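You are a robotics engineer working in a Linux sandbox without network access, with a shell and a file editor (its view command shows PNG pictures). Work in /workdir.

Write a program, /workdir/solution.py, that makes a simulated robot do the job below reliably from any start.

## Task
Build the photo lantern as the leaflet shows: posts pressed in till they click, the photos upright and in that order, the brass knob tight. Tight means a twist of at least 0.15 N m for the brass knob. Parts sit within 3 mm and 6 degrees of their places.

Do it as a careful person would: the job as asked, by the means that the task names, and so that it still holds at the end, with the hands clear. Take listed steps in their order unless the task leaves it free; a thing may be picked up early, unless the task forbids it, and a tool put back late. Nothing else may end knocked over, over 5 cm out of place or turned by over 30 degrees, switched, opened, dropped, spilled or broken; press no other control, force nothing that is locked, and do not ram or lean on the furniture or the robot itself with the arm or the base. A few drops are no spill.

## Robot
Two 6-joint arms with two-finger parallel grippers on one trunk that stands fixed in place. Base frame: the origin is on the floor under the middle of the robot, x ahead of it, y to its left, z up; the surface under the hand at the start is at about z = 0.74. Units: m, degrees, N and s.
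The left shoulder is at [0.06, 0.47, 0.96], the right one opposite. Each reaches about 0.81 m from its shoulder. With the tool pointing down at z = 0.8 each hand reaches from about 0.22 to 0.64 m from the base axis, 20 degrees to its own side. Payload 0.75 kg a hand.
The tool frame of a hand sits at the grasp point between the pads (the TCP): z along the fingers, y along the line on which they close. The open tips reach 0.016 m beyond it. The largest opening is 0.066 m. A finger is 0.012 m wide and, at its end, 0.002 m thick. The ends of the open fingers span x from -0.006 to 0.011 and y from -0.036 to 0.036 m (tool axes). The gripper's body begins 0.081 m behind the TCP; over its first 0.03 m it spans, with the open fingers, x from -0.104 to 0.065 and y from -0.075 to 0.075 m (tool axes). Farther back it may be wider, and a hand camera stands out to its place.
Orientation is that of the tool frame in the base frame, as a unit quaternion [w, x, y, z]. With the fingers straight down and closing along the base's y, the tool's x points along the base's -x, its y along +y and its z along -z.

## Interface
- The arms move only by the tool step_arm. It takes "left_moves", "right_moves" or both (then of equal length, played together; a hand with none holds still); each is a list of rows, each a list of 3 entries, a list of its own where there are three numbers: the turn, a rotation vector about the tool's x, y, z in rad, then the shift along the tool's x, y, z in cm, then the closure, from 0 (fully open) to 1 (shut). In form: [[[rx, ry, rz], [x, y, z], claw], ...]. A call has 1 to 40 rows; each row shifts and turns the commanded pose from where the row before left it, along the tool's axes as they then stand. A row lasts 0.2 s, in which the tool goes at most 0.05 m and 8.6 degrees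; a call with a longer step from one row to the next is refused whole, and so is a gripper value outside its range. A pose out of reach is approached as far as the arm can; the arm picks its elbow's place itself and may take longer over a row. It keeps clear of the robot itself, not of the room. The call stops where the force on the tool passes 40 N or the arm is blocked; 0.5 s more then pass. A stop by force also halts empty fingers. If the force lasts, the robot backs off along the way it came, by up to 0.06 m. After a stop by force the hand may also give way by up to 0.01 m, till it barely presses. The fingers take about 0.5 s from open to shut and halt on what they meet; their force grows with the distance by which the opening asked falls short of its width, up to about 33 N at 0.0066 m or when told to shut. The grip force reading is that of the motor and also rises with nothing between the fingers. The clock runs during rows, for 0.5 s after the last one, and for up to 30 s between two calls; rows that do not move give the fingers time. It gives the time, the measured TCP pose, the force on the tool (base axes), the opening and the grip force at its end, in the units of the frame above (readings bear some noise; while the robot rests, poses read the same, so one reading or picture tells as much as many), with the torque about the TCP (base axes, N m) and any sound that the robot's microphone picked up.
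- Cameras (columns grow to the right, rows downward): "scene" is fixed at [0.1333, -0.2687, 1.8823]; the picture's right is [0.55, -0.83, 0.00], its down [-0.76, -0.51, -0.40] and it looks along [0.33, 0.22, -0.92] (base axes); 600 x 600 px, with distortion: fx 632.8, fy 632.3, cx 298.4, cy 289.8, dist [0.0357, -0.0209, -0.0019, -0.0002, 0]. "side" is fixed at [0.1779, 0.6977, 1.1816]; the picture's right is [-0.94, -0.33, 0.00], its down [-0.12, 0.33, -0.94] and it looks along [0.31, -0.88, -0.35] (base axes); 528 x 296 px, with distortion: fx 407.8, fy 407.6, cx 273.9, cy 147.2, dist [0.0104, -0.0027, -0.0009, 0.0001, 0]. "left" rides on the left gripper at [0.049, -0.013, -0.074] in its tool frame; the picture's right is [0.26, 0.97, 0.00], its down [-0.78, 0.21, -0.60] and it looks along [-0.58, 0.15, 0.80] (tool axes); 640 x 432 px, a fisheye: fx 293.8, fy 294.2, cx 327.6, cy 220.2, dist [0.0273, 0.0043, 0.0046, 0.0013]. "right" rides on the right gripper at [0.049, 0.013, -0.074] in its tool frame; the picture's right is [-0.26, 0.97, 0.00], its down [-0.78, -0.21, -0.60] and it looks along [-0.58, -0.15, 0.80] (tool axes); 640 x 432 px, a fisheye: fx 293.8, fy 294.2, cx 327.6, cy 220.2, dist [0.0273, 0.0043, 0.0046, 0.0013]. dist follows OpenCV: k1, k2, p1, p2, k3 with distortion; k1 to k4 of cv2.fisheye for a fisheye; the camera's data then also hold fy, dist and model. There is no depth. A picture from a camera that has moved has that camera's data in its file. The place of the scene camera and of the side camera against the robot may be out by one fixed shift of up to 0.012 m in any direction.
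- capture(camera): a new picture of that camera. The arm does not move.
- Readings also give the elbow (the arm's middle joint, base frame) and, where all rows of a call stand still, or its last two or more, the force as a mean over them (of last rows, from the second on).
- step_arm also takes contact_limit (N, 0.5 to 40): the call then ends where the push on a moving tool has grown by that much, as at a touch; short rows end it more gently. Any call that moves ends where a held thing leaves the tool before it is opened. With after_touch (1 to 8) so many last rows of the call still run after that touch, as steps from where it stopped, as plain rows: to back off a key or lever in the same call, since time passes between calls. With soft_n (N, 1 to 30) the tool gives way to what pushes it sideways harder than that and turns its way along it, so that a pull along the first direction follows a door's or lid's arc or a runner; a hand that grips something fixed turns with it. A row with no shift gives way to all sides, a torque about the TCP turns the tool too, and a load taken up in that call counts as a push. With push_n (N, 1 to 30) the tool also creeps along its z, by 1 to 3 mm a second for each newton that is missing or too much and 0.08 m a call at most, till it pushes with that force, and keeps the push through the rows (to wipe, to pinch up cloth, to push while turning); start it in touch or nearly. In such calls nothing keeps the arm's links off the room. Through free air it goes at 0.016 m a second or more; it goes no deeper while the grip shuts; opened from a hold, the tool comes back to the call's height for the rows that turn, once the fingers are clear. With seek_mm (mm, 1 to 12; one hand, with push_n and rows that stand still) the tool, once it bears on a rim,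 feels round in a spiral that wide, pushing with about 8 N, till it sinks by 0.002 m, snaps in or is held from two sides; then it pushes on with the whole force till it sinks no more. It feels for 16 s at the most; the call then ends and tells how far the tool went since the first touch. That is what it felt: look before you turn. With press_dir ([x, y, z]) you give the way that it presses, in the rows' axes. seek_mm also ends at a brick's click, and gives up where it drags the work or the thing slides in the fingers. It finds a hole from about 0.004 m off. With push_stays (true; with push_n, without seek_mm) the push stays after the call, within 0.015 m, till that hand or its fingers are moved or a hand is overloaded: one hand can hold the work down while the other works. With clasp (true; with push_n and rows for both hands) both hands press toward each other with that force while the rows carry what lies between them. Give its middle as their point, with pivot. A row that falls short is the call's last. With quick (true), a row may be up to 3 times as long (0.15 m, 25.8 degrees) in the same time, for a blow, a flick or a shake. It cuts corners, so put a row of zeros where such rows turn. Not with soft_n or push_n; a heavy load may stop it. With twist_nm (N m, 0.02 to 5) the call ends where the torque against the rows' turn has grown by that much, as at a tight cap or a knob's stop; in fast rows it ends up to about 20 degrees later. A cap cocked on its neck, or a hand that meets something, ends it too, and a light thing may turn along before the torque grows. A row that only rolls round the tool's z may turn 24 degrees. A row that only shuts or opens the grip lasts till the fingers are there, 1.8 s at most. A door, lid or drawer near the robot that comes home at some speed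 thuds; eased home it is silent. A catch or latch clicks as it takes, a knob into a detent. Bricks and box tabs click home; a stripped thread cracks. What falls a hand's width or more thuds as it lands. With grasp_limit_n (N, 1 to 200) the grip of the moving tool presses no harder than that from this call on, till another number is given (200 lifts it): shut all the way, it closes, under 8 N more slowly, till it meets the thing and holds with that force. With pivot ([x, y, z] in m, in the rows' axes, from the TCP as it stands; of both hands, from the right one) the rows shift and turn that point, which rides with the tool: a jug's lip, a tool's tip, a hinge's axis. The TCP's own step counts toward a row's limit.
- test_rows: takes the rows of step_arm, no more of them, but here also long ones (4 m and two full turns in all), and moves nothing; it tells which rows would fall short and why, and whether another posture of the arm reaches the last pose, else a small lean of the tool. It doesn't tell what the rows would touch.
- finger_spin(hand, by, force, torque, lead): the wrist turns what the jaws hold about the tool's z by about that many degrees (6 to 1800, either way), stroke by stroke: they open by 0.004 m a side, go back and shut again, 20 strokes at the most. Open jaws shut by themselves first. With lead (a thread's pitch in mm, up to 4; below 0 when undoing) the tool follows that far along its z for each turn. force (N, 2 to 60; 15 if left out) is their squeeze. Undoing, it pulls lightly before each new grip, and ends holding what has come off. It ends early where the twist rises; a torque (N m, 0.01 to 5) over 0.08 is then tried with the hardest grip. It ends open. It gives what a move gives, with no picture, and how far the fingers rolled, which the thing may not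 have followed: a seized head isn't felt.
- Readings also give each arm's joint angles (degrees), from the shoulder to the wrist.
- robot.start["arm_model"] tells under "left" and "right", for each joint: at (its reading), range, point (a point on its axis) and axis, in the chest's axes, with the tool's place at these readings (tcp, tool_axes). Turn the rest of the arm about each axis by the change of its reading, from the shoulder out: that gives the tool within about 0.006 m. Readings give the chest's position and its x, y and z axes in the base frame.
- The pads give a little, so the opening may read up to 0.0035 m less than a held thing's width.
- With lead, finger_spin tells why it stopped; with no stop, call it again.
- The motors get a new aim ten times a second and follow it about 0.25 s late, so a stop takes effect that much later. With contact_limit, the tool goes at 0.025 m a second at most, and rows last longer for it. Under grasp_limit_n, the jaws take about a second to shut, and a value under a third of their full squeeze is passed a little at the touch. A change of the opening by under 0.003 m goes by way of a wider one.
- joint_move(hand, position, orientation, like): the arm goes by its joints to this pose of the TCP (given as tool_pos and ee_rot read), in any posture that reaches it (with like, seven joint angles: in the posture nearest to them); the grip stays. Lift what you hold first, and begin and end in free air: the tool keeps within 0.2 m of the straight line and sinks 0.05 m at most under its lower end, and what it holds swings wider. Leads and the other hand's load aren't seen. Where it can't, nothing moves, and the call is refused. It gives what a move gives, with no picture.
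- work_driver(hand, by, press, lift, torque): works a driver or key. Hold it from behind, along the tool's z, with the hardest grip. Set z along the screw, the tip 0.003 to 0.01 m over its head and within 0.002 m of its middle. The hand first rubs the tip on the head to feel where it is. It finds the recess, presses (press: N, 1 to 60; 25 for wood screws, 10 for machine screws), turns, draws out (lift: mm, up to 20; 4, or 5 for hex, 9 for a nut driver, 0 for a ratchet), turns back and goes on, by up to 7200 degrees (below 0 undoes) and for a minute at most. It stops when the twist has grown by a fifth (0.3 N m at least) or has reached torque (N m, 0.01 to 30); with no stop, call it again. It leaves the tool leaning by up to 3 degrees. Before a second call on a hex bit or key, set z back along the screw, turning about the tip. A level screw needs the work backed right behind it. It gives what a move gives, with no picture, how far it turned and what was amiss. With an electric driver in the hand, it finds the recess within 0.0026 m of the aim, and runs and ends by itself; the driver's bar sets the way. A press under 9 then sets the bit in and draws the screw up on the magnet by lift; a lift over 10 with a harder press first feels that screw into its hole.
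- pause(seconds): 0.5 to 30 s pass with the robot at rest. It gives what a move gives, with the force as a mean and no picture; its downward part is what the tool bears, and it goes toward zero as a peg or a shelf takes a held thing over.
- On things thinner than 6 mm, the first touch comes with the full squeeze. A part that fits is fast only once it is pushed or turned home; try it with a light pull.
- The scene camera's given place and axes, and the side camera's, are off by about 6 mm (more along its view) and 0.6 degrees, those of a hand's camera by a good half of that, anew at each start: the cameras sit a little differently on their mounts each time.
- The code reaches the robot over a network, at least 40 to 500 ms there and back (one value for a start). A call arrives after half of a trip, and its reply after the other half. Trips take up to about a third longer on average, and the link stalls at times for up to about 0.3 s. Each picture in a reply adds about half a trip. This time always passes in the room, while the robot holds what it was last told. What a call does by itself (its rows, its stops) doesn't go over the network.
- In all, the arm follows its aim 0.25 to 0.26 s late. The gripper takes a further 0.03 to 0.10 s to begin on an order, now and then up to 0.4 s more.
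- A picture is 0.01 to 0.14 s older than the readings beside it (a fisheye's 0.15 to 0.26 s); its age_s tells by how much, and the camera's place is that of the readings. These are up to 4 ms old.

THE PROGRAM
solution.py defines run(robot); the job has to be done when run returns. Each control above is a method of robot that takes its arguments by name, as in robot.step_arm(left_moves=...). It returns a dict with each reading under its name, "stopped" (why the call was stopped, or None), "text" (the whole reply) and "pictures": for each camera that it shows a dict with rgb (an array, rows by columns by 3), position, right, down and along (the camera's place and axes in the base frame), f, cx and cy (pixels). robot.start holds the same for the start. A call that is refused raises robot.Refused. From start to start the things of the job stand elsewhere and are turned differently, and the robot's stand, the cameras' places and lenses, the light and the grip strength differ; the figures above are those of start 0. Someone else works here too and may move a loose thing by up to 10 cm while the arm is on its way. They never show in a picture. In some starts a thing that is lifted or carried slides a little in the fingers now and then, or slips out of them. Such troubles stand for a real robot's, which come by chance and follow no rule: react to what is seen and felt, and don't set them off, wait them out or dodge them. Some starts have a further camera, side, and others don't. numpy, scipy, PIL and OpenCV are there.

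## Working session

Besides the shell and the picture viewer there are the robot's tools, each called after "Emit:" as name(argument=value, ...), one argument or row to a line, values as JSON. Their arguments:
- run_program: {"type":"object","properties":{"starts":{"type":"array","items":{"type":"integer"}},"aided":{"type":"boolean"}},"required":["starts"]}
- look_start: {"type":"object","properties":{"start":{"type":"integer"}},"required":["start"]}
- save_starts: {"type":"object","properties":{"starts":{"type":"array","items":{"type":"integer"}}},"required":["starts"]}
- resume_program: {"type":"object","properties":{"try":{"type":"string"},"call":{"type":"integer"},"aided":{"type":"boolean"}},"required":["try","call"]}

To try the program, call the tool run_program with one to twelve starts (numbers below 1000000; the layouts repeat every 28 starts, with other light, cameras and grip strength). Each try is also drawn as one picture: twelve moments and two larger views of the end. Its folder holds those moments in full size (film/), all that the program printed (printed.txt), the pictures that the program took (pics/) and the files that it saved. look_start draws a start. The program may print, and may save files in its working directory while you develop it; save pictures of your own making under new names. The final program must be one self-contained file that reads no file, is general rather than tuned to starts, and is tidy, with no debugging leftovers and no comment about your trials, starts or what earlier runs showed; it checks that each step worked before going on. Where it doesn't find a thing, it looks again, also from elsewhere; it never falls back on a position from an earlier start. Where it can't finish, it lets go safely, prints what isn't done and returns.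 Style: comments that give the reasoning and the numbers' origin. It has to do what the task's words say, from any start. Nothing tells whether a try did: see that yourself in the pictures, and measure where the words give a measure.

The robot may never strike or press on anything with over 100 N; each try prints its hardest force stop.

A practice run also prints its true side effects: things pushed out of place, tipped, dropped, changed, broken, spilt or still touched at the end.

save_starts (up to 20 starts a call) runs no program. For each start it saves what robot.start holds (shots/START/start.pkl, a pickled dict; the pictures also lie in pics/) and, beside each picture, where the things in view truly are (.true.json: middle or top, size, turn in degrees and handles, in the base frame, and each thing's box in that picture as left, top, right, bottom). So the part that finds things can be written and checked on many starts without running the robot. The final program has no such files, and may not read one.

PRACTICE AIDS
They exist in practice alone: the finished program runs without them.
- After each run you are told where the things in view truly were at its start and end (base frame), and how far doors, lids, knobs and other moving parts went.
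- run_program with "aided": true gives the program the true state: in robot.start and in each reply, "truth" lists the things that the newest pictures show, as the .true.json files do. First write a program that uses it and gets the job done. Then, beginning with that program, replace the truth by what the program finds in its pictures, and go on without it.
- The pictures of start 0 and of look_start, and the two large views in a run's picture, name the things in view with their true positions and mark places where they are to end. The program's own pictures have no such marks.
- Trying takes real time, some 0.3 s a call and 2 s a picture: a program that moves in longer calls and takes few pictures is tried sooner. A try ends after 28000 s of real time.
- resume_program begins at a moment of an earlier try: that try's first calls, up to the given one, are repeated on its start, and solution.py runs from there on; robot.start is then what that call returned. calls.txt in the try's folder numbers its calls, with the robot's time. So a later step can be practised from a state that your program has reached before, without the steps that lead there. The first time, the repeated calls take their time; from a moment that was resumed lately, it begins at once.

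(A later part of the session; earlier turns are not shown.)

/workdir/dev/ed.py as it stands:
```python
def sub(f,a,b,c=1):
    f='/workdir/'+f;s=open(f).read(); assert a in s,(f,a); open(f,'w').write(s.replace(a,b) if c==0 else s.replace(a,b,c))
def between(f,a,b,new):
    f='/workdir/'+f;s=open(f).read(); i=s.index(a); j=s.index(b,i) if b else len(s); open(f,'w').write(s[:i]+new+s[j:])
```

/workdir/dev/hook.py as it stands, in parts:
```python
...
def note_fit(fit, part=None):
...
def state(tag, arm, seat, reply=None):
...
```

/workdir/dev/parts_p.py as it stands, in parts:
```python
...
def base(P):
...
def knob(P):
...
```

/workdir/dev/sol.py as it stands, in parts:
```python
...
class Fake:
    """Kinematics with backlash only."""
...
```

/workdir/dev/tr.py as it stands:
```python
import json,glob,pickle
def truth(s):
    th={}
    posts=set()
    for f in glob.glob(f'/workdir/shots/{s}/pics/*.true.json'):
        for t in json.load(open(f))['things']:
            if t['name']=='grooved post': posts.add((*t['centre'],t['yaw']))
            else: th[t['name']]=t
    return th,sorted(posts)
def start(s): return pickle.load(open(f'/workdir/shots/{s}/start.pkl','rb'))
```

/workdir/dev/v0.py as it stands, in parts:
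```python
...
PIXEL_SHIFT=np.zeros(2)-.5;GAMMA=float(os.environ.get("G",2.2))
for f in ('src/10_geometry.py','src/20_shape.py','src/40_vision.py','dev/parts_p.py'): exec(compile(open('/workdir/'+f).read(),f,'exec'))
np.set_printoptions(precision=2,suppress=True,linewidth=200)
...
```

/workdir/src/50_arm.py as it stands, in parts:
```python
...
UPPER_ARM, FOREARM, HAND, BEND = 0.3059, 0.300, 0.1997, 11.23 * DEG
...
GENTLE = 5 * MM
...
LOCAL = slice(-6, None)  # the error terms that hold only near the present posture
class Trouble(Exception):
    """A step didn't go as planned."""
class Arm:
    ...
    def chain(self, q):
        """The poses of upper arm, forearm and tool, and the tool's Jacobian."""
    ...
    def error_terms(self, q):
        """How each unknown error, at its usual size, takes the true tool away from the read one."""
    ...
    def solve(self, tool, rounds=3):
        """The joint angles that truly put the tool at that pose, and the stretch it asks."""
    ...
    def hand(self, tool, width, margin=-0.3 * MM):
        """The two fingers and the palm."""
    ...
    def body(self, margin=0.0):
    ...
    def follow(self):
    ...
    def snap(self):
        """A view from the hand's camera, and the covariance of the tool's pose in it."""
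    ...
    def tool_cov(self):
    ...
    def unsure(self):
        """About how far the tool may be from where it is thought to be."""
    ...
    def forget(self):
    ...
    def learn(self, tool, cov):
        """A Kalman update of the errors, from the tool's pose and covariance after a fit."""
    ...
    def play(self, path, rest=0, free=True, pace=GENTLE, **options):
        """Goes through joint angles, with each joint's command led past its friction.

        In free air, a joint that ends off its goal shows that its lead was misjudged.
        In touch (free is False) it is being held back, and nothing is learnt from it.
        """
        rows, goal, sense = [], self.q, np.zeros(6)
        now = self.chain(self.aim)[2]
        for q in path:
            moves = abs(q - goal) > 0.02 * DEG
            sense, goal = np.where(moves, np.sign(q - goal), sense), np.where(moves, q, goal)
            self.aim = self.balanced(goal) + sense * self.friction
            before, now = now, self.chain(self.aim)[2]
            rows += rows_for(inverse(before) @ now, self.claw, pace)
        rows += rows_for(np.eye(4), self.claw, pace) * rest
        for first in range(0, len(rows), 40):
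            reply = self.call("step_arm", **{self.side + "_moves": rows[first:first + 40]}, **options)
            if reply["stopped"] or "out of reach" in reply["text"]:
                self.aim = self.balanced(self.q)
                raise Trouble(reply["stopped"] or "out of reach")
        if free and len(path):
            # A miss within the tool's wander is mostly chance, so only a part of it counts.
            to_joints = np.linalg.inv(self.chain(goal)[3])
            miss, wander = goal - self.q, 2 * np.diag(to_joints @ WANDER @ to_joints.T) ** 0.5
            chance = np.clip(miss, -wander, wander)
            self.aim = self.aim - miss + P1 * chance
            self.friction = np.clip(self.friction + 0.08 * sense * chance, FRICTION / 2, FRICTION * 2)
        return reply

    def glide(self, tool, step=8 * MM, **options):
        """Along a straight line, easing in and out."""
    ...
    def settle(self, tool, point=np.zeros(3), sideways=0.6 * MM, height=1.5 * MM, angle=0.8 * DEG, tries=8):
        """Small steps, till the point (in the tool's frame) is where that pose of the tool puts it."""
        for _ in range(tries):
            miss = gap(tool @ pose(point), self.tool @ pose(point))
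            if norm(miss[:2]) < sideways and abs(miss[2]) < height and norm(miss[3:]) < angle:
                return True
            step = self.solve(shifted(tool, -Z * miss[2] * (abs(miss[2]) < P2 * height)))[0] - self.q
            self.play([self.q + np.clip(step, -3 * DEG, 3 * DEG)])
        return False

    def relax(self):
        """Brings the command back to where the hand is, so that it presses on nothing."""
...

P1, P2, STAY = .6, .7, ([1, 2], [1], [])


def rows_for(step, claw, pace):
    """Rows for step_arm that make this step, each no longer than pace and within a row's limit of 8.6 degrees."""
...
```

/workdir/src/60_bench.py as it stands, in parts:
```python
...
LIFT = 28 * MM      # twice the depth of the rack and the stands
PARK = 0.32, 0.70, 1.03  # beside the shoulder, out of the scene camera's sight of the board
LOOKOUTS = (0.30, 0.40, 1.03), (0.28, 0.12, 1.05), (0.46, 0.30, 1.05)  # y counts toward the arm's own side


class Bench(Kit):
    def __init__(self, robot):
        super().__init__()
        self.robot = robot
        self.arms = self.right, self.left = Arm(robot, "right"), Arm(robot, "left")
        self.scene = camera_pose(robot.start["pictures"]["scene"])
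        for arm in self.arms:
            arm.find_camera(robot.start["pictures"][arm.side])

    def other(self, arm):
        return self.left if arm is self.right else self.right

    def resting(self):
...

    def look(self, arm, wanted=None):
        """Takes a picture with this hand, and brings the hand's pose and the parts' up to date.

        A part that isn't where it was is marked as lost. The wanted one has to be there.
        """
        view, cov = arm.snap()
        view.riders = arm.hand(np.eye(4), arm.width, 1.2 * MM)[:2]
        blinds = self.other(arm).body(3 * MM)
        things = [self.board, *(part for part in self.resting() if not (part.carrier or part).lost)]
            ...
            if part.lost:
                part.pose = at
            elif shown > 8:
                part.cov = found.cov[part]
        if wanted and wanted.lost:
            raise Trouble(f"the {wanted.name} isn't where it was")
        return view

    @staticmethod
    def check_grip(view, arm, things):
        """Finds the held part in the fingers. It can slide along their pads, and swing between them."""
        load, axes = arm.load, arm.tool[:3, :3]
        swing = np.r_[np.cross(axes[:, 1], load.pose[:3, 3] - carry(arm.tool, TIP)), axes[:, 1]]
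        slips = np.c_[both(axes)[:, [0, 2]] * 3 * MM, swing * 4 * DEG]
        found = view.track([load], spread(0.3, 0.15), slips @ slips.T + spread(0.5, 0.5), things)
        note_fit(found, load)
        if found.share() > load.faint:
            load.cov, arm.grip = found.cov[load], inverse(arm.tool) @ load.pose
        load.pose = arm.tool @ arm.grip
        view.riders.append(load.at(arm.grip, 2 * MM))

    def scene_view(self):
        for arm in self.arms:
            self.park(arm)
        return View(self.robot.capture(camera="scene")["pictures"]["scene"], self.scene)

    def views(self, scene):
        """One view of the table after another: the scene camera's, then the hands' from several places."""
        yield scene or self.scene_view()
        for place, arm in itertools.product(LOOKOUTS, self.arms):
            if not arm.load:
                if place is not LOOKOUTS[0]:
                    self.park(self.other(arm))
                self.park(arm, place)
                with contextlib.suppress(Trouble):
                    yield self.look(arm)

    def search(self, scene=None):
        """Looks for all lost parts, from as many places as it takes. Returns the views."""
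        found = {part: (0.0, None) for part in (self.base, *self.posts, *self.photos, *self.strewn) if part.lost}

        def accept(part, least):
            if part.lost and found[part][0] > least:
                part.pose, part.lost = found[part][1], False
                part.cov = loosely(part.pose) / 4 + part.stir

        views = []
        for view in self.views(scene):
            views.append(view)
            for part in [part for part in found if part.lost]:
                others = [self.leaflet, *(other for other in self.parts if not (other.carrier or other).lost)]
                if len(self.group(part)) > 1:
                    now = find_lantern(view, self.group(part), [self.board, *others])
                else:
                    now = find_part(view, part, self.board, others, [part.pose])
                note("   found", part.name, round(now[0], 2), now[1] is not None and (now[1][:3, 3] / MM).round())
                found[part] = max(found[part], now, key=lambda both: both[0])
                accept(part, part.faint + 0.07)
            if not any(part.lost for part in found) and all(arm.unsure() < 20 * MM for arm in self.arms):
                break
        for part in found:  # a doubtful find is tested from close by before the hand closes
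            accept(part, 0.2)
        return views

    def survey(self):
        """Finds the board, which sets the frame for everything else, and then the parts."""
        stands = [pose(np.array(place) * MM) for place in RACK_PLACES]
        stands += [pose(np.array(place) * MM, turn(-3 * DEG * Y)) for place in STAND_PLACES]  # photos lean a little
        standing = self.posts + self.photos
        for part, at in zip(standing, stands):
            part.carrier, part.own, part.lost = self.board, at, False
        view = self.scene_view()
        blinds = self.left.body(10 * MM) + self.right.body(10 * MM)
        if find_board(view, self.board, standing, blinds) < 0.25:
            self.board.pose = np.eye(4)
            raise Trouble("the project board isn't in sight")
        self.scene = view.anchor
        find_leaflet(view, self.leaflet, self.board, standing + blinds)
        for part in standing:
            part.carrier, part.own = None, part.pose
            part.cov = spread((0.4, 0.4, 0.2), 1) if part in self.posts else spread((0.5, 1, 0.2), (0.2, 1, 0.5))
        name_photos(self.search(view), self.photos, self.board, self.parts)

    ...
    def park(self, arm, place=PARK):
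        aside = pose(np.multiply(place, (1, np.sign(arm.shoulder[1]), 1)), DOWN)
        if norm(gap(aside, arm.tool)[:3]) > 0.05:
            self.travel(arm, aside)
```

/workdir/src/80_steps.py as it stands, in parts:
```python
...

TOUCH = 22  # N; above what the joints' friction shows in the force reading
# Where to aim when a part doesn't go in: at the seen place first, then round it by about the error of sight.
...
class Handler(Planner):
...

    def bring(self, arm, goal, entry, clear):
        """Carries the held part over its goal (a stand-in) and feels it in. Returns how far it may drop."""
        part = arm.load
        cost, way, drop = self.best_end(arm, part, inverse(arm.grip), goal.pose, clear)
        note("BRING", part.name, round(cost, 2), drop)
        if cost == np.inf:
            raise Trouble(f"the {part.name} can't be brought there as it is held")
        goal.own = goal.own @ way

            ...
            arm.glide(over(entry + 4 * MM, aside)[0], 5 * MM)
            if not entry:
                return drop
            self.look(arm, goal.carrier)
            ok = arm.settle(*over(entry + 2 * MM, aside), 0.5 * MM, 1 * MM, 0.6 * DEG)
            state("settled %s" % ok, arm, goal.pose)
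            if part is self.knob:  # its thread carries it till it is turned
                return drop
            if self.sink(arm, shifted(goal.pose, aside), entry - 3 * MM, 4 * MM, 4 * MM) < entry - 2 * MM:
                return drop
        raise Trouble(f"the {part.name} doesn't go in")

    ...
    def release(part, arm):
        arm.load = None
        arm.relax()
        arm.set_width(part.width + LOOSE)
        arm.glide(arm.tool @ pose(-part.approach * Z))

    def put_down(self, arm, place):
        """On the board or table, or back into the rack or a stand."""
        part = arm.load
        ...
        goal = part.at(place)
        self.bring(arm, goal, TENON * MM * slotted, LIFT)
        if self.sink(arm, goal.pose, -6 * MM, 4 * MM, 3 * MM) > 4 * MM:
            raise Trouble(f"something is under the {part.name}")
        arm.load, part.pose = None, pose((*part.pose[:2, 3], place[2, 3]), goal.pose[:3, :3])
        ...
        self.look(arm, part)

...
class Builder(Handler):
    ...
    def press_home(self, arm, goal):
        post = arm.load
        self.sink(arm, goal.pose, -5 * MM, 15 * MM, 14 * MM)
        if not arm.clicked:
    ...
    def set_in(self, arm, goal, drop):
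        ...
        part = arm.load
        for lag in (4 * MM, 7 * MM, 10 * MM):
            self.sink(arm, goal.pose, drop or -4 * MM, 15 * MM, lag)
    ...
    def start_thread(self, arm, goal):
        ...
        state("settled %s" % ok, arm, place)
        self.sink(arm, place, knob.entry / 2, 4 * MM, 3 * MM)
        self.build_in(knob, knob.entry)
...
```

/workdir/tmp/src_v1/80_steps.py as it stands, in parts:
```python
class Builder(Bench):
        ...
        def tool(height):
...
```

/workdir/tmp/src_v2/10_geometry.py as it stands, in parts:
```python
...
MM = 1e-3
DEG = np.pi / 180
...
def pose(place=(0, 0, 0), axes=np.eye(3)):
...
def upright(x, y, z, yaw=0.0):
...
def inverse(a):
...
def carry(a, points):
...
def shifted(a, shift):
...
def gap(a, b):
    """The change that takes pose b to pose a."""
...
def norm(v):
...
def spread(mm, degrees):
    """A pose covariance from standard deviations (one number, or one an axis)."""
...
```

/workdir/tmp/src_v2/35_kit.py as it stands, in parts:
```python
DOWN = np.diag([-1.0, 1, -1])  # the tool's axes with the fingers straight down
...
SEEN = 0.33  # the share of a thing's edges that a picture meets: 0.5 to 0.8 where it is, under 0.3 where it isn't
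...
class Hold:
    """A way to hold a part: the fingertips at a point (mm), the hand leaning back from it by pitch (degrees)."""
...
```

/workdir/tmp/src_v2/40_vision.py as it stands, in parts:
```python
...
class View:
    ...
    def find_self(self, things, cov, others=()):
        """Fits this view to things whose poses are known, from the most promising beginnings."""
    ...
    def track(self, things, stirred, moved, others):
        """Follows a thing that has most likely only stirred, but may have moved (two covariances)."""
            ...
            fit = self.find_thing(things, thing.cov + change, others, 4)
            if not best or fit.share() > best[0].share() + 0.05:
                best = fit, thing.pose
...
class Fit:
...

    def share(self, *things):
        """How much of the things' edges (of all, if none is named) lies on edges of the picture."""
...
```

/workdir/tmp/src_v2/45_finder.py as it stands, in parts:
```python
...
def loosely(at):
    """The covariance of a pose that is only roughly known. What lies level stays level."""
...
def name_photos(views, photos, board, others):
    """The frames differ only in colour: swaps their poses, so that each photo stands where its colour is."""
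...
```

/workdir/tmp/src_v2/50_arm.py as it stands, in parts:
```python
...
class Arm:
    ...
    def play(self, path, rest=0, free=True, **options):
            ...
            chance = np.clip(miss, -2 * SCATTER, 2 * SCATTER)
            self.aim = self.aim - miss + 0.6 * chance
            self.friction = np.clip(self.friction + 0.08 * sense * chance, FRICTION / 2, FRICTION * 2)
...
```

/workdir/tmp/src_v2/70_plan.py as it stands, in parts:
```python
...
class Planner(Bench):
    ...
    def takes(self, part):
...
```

```bash
cd /workdir/dev && cat > e1.py <<'E'
from ed import *
sub('src/50_arm.py','self.solve(shifted(tool, -Z * miss[2] * (abs(miss[2]) < P2 * height)))[0]','self.solve(tool)[0]')
sub('src/50_arm.py','P1 * chance','0.6 * chance')
sub('src/50_arm.py','P1, P2, STAY = .6, .7, ([1, 2], [1], [])\n\n\n','')
E
python3 e1.py; cat > sk.py <<'E'
import re,sys
for f in sys.argv[1:]:
    print(f);row=None
    for l in open('/workdir/runs/%s/log.txt'%f):
        if l.startswith('BRING'): name=l.split()[1][:4]
        m=re.match(r' *#(\d+) (settled \w+|sink \S+) \[(.*?)\] \[(.*?)\] \[(.*?)\](.*)',l)
        if not m: continue
        p=[float(x) for x in m[3].split()];F=[float(x) for x in m[5].split()]
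        if m[2].startswith('settled'):
            if row: print(row)
            row='  %-4s %s%5.1f%5.1f F%3.0f|'%(name,m[2][8],p[0],p[1],F[2])
        elif row: row+=' %.0f:%.0f/%.0f%s'%(p[2],p[2]-float(m[2].split()[1]),F[2],'*' if 'snap' in m[6] else '')
    print(row)
E
python3 sk.py 015_start{0,1,6,9}
```

```text
015_start0
  post F  0.0 -0.5 F -2| 12:1/2 10:2/3 7:2/2 -0:5/5*
  post T  0.4  0.2 F  2| 12:1/2 9:1/1 -0:5/13*
  post T -0.1  0.1 F  0| 12:1/3 10:2/2 0:5/9*
  post F  0.0  1.6 F -0| 12:-1/0 8:-1/2 0:5/14*
  voti T -0.3 -0.3 F -1| 5:1/2 1:0/1 -1:3/8 -2:6/10
  gree F -0.9  0.7 F -0| 84:2/2 73:6/0 65:3/2 55:8/3 52:8/1 38:8/3 22:8/2 7:8/2 -1:10/8
  gree T  1.3  0.2 F -2| 13:2/4 13:5/10
  gree T  0.8  0.2 F  1| 11:1/1 8:0/1 4:0/1 0:0/2 -1:3/1
  gree T  0.1  0.5 F  2| 100:0/1 98:1/-2 89:6/-1 79:2/1 62:0/2 49:2/1 32:-0/1 16:-1/2 2:0/2 -1:3/11 -1:6/14 -1:9/15
  blue F  0.9  0.5 F -2| 102:1/2 98:1/2 84:1/1 69:1/2 55:2/3 38:0/2 24:1/2 9:1/1 -2:3/9 -2:6/13
  oran T  0.3  0.4 F  1| 98:-3/2 80:-3/2 63:-2/2 43:-5/2 26:-2/2 8:-2/2 -0:4/8 -1:7/8
  whit F -1.2  0.5 F  0| 101:-1/-0 100:2/10 100:4/13 99:14/14 90:5/2 77:7/7 67:12/12 55:0/5 40:0/6 24:-0/5 10:0/2 3:8/10 3:14/16
  whit F -1.5 -4.5 F 21| 15:4/23
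  whit F -4.1  8.4 F 20|
015_start1
  post T -0.0  0.2 F -1| 13:1/1 11:3/3 8:3/2 0:5/6*
  post F -0.4  0.3 F  1| 12:1/3 8:0/0 0:5/8*
  post F  0.8 -0.6 F -1| 12:-1/2 9:0/2 0:5/11*
  post T -0.1 -0.1 F -1| 11:1/5 7:-1/2 -0:5/16*
  voti T  0.1  0.1 F  0| 4:1/1 2:2/1 -2:2/5 -2:5/8
  gree F -1.1 -0.4 F  1| 98:-3/2 80:-3/2 60:-4/1 42:-3/1 23:-4/2 4:-4/1 -1:3/14 -1:6/16
  blue F  1.2  0.2 F -1| 101:-2/0 96:-2/2 83:2/2 63:-3/2 46:-2/-1 30:-1/2 14:-1/2 -0:0/5 -0:4/13 -1:7/15
  oran T -0.1  0.1 F -0| 101:2/2 99:3/1 83:-1/-1 71:3/1 53:0/2 39:1/1 24:1/2 9:1/1 -1:5/12
  whit F -0.1 -0.4 F -2| 103:0/1 102:3/-2 99:3/0 91:-2/1 74:-2/0 59:-0/1 44:-1/0 29:0/1 14:1/2 -1:1/3 -1:4/7 -1:7/13 2:1/1 -0:2/6 -1:6/24 4:2/0 -0:2/4 -1:5/20 -0:0/5 -0:4/23 -0:1/5 -0:4/23 1:1/4 -0:4/22
015_start6
  post T  0.1  0.4 F -2| 14:2/2 11:4/5 8:4/3 0:5/6*
  post F -0.6 -1.1 F  0| 11:1/0 10:3/3 1:6/5 0:12/12*
  post T  0.4  0.3 F  0| 12:0/2 9:1/1 0:5/9*
  post F -0.2  0.5 F  0| 12:1/2 9:1/2 0:5/15*
  voti T  0.1  0.3 F -1| 5:1/1 0:-0/1 -2:2/1 -2:5/10
  gree F -1.2  1.6 F -2| 100:1/1 98:2/2 82:-0/1 68:1/2 53:0/2 39:1/1 24:2/2 8:1/2 -1:4/11 -1:7/17
  blue F  0.7 -0.2 F -1| 100:-0/0 97:-0/2 82:0/1 66:-1/1 50:-1/2 34:-1/2 19:-1/1 4:0/3 -1:4/9 -1:7/20
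  oran F  1.6  0.3 F -1| 99:-1/0 83:-1/2 68:-0/2 51:-1/1 34:-2/0 18:-1/1 3:-0/2 -0:4/8 -0:7/19
  whit T  0.4 -0.0 F -1| 100:1/0 98:1/1 85:2/1 69:1/1 56:3/2 43:6/5 30:2/2 17:3/4 3:4/3 -5:3/5 1:1/1 -0:4/17 1:1/1 -0:4/12 -0:0/-0 -0:4/18 2:0/0 -0:2/15 -0:6/22 0:0/1 -0:4/10
015_start9
  post F  0.3  0.7 F -0| 12:1/3 9:1/2 0:5/10*
  post T -0.0 -0.3 F -1| 13:2/1 11:3/3 6:2/1 0:5/7*
  post T -0.0 -0.0 F -2| 12:1/2 9:1/1 0:5/9*
  post T -0.1  0.2 F  2| 12:1/2 9:1/0 0:5/11*
  voti T -0.3  0.3 F -2| 4:2/1 2:3/0 0:4/2 -2:2/8 -2:5/12
  gree T  0.3 -0.0 F  0| 98:-2/2 84:1/0 64:-4/2 47:-2/1 31:-1/1 16:-0/2 -1:-2/1 -1:3/2 -2:5/13
  blue F -0.4 -1.8 F -2| 103:1/1 99:1/1 96:1/2 82:1/1 66:0/1 52:1/1 36:0/2 21:0/0 5:-1/1 -1:3/9 -2:5/14
  oran T  0.2 -0.2 F  1| 99:-0/0 97:1/0 84:1/1 65:-2/0 52:2/1 37:2/1 22:1/2 7:2/2 -1:4/13
  whit T -0.0  0.3 F -0| 100:0/2 94:-3/-0 80:1/2 65:0/2 51:2/2 37:3/1 21:2/1 5:1/0 -1:4/5 -2:7/8
```

```bash
cd /workdir/dev && export OMP_NUM_THREADS=1 && cat > an12.py <<'E'
from sol import *
r=Fake(4)
def test(looks):
    a=Arm(r,'left')
    for x,y,z,h,p in looks:
        a.q=a.solve(pose((x,y,z),Hold((0,0,0),p,0,h).tool[:3,:3]))[0];a.follow();c=a.tool_cov()
        a.doubt[LOCAL,:]=0;a.doubt[:,LOCAL]=0;a.doubt[LOCAL,LOCAL]=np.eye(6);c=a.tool_cov()
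        a.learn(a.tool,np.linalg.inv(np.linalg.inv(c)+np.linalg.inv(spread(.7,.15))))
    out=[]
    for q in([-45,46,36,-30,82,63],[-71,41,45,35,77,-57],[-17,48,56,-35,70,89]):
        q=np.array(q)*DEG;T=a.chain(q)[2];w=carry(T,-HAND*Z);u=(w-a.shoulder)/norm(w-a.shoulder);h=np.r_[u,np.cross(w-T[:3,3],u)]@a.error_terms(q)
        out.append(np.sqrt(h@a.doubt@h)/MM)
    print(looks,np.array(out),(a.q/DEG).round())
A=(.3,.4,1.03,0,0)
test([A]);test([A,(.28,.12,1.05,0,0)]);test([A,(.28,.12,1.05,0,0),(.46,.3,1.05,0,0)]);test([A,(.42,.2,1.03,-90,10)]);test([A,(.42,.2,1.03,-100,20)]);test([A,(.28,.12,1.05,0,0),(.44,.25,1.03,-100,15)])
E
python3 an12.py
```

```text
[(0.3, 0.4, 1.03, 0, 0)] [8.59 4.33 8.21] [-16. -20. 117.   0.  84. -16.]
[(0.3, 0.4, 1.03, 0, 0), (0.28, 0.12, 1.05, 0, 0)] [7.42 2.57 7.33] [-58.  11.  78.   0.  91. -58.]
[(0.3, 0.4, 1.03, 0, 0), (0.28, 0.12, 1.05, 0, 0), (0.46, 0.3, 1.05, 0, 0)] [7.27 2.62 7.11] [-23.  15.  72.   0.  93. -23.]
[(0.3, 0.4, 1.03, 0, 0), (0.42, 0.2, 1.03, -90, 10)] [1.57 3.67 2.68] [-33.  14.  78.  -8.  83.  58.]
[(0.3, 0.4, 1.03, 0, 0), (0.42, 0.2, 1.03, -100, 20)] [1.84 3.58 2.12] [-29.  13.  81. -19.  80.  74.]
[(0.3, 0.4, 1.03, 0, 0), (0.28, 0.12, 1.05, 0, 0), (0.44, 0.25, 1.03, -100, 15)] [1.19 1.59 1.48] [-24.  13.  80. -15.  83.  78.]
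```

```bash
cd /workdir/dev && cat > e1.py <<'E'
from ed import *
B='src/60_bench.py';S='src/80_steps.py'
between(B,'LOOKOUTS =','\n\n\nclass Bench','''# Places from which a hand overlooks the table, and its heading. y counts toward the arm's own side.
LOOKOUTS = (0.30, 0.40, 1.03, 0), (0.42, 0.33, 1.03, -90 * DEG), (0.28, 0.12, 1.05, 0), (0.46, 0.30, 1.05, 0)''')
sub(B,'PARK = 0.32, 0.70, 1.03  #','PARK = 0.32, 0.70, 1.03, 0  #')
between(B,'    def look(self','    @staticmethod\n    def check_grip','''    def look(self, arm, wanted=None, again=True):
        """Takes a picture with this hand, and brings the hand's pose and the parts' up to date.

        A part that should show but doesn't is marked as lost. For the wanted one, that is trouble.
        """
        view, cov = arm.snap()
        view.riders = arm.hand(np.eye(4), arm.width, 1.2 * MM)[:2]
        things = [self.board, *(part for part in self.resting() if not (part.carrier or part).lost)]
        blinds = self.other(arm).body(3 * MM) + [part for part in self.resting() if part not in things]
        if arm.load:
            self.check_grip(view, arm, things)
        if arm.unsure() > 2.5 * MM:
            view.find_self(things, cov, blinds)
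        priors = {part: (part.pose, part.cov + part.stir) for part in things[1:] if not part.carrier}
        fit = view.fit(things, {view: (arm.tool, cov), **priors}, blinds, (8, 4, 3))
        note_fit(fit)
        if max(fit.share(), fit.share(self.board) - 0.05) < SEEN and fit.count() > ENOUGH:
            for part, (at, _) in priors.items():
                part.pose = at
            arm.forget()
            if again:
                return self.look(arm, wanted, False)
            raise Trouble(f"the {arm.side} hand's picture doesn't show what it should")
        arm.learn(view.anchor, fit.cov[view])
        for part, (at, _) in priors.items():
            group, found = self.group(part), fit
            if fit.count(*group) > ENOUGH and (part is wanted or fit.share(*group) < 0.4):
                others = [thing for thing in things if thing not in group] + blinds
                found = view.track(group, part.stir, loosely(part.pose), others)
                part.lost = found.share() < part.faint
                note_fit(found, part)
            if part.lost:
                part.pose = at
            elif fit.count(*group) > 8:
                part.cov = found.cov[part]
        if wanted and wanted.lost:
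            raise Trouble(f"the {wanted.name} isn't where it was")
        return view

''')
sub(B,'''                if place is not LOOKOUTS[0]:
''','''                if place not in LOOKOUTS[:2]:
''')
sub(B,'''    def search(self, scene=None):
        """Looks for all lost parts, from as many places as it takes. Returns the views."""''','''    def search(self, scene=None, least=1):
        """Looks for all lost parts, in as many views as it takes. Returns the views."""''')
sub(B,'''        def accept(part, least):
            if part.lost and found[part][0] > least:''','''        def accept(part, score):
            if part.lost and found[part][0] > score:''')
sub(B,'and all(arm.unsure() < 20 * MM for arm in self.arms):','and len(views) >= least:')
sub(B,'''        name_photos(self.search(view), self''','''        # Two views from each hand, with the wrist rolled between them, also show how the arms err.
        name_photos(self.search(view, least=5), self''')
sub(B,'''        aside = pose(np.multiply(place, (1, np.sign(arm.shoulder[1]), 1)), DOWN)
''','''        aside = upright(*place * np.tile((1, np.sign(arm.shoulder[1])), 2)) @ pose(axes=DOWN)
''')
sub(B,'if norm(gap(aside, arm.tool)[:3]) > 0.05:','if norm(gap(aside, arm.tool)) > 0.15:')
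sub('src/35_kit.py','SIDES = ','ENOUGH = 36  # marks on edges; fewer than these may meet edges or miss them by chance\nSIDES = ')
V='src/40_vision.py'
sub(V,'if not best or fit.share() > best[0].share() + 0.05:','if not best or fit.share() > best[0].share() + 0.03 + 7 / (fit.count() + 4):  # more than by chance')
between(V,'    def share(self',None,'''    def count(self, *things):
        """How many marks the things show (all of them, if none is named)."""
        return sum(self.shown[thing] for thing in things or self.shown)

    def share(self, *things):
        """The share of those marks that lie on edges of the picture."""
        return sum(self.met[thing] for thing in things or self.shown) / (self.count(*things) + 4)
''')
between(S,'    @staticmethod\n    def sink','    def bring','''    @staticmethod
    def sink(arm, place, to, push):
        """Lowers the held part to a height over a place. Returns whether it got there with less than that push (N).

        The force reads about 2 N on the way down, and 2 to 4 N more for each millimetre that the hand stays behind.
        """
        asked = height = arm.load.pose[2, 3] - place[2, 3]
        while height > to and not (arm.clicked and arm.load.name == "post"):
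            asked = min(asked, height) - np.clip(height - max(to, 0) - 4 * MM, 3 * MM, 15 * MM)
            reply = arm.glide(shifted(place, asked * Z) @ inverse(arm.grip), GENTLE, free=False)
            height = arm.load.pose[2, 3] - place[2, 3]
            state("sink %.1f" % (asked / MM), arm, place, reply)
            behind = (height - asked) / MM
            if np.clip(arm.force[2], behind, 5 * behind) > push:
                return False
        return True

''')
sub(S,'''            if self.sink(arm, shifted(goal.pose, aside), entry - 3 * MM, 4 * MM, 4 * MM) < entry - 2 * MM:
                return drop
        raise Trouble''','''            if self.sink(arm, shifted(goal.pose, aside), max(entry - 5 * MM, 0.4 * entry), FEEL):
                return drop
        self.base.lost = True  # a wide part hides the lantern
        raise Trouble''')
sub(S,'''        if self.sink(arm, goal.pose, -6 * MM, 4 * MM, 3 * MM) > 4 * MM:
''','''        self.sink(arm, goal.pose, -8 * MM, FEEL)
        if part.pose[2, 3] > place[2, 3] + 7 * MM:
''')
sub(S,'self.sink(arm, goal.pose, -5 * MM, 15 * MM, 14 * MM)','self.sink(arm, goal.pose, -8 * MM, 25)  # it clicks at about 12 N')
between(S,'        for lag in (4 * MM','            arm.relax()','''        for push in (FEEL, 2 * FEEL, 3 * FEEL):
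            if self.sink(arm, goal.pose, drop or -8 * MM, push) and not drop:
                self.base.lost = True
                raise Trouble(f"nothing carries the {part.name}")
''')
sub(S,'self.sink(arm, place, knob.entry / 2, 4 * MM, 3 * MM)','self.sink(arm, place, knob.entry / 2, FEEL)')
sub(S,'TOUCH = 22  # N; above what the joints\' friction shows in the force reading','TOUCH = 22  # N; above all that the joints\' friction shows in the force reading\nFEEL = 6.5  # N; above what it shows while the hand sinks slowly')
E
python3 e1.py; grep -n "5 \* MM)" ../src/80_steps.py; cat dry.py dryall.sh
```

```text
48:        arm.glide(shifted(arm.tool, self.lift_for(part) * out), 5 * MM)
59:            asked = min(asked, height) - np.clip(height - max(to, 0) - 4 * MM, 3 * MM, 15 * MM)
87:            arm.glide(over(entry + 4 * MM, aside)[0], 5 * MM)
"""Planning dry run on true layouts, without pictures."""
from sol import *
import sol
verbose='-v' in sys.argv
sol.ECHO=verbose;sol.ATTEMPTS=1
Bench.survey=survey_truth
Bench.look=lambda s,a,*k,**kk:None
_close=Handler.close_on
def close(part,arm):
    arm.robot.hold=part.width-MM;_close(part,arm)
Handler.close_on=staticmethod(close)
_sw=Arm.set_width
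def sw(s,w):
    if w: s.robot.hold=0
    _sw(s,w)
Arm.set_width=sw
def ph(s,arm,goal):
    s.sink(arm,goal.pose,.001,.015,.01);p=arm.load;s.build_in(p);s.release(p,arm)
Builder.press_home=ph
_st=Builder.stroke
Builder.stroke=lambda s,a,g:_st(s,a,g) or s.off_seat(s.knob)[2]<.0045
for n in [int(a) for a in sys.argv[1:] if a!='-v']:
    LOG.clear();r=Fake(n);t0=time.time();b=bench_for(r);b.build()
    o=[]
    for l in LOG:
        w=l.split()
        if w[0] in('SPOT','MOVE','TROUBLE') or (w[0]=='TAKES' and w[1]!='{}') or (w[0]=='place' and float(w[2])>5): o.append(l.replace('array',''))
        if w[0]=='PART' and float(w[-1])>3: o.append(l)
        if w[0]=='BRING' and (float(w[-2])>3 or float(w[-1])): o.append(l)
        if w[0]=='travel' and float(w[4])<-.003: o.append(l.strip())
    print(n,'t %.0f cpu %.0f'%(r.t,time.time()-t0),' | '.join(o),flush=True)
cd /workdir/dev; export OMP_NUM_THREADS=1
A=""; B=""; i=0; for s in "$@"; do if [ $((i%2)) = 0 ]; then A="$A $s"; else B="$B $s"; fi; i=$((i+1)); done
python3 dry.py $A > ../tmp/d0.txt 2>&1 & python3 dry.py $B > ../tmp/d1.txt 2>&1; wait
cat ../tmp/d0.txt ../tmp/d1.txt | grep -v "^The l\|^Not done\|^fit" | cut -c1-400 | sed 's/  */ /g; s/ 749\.//g'
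```

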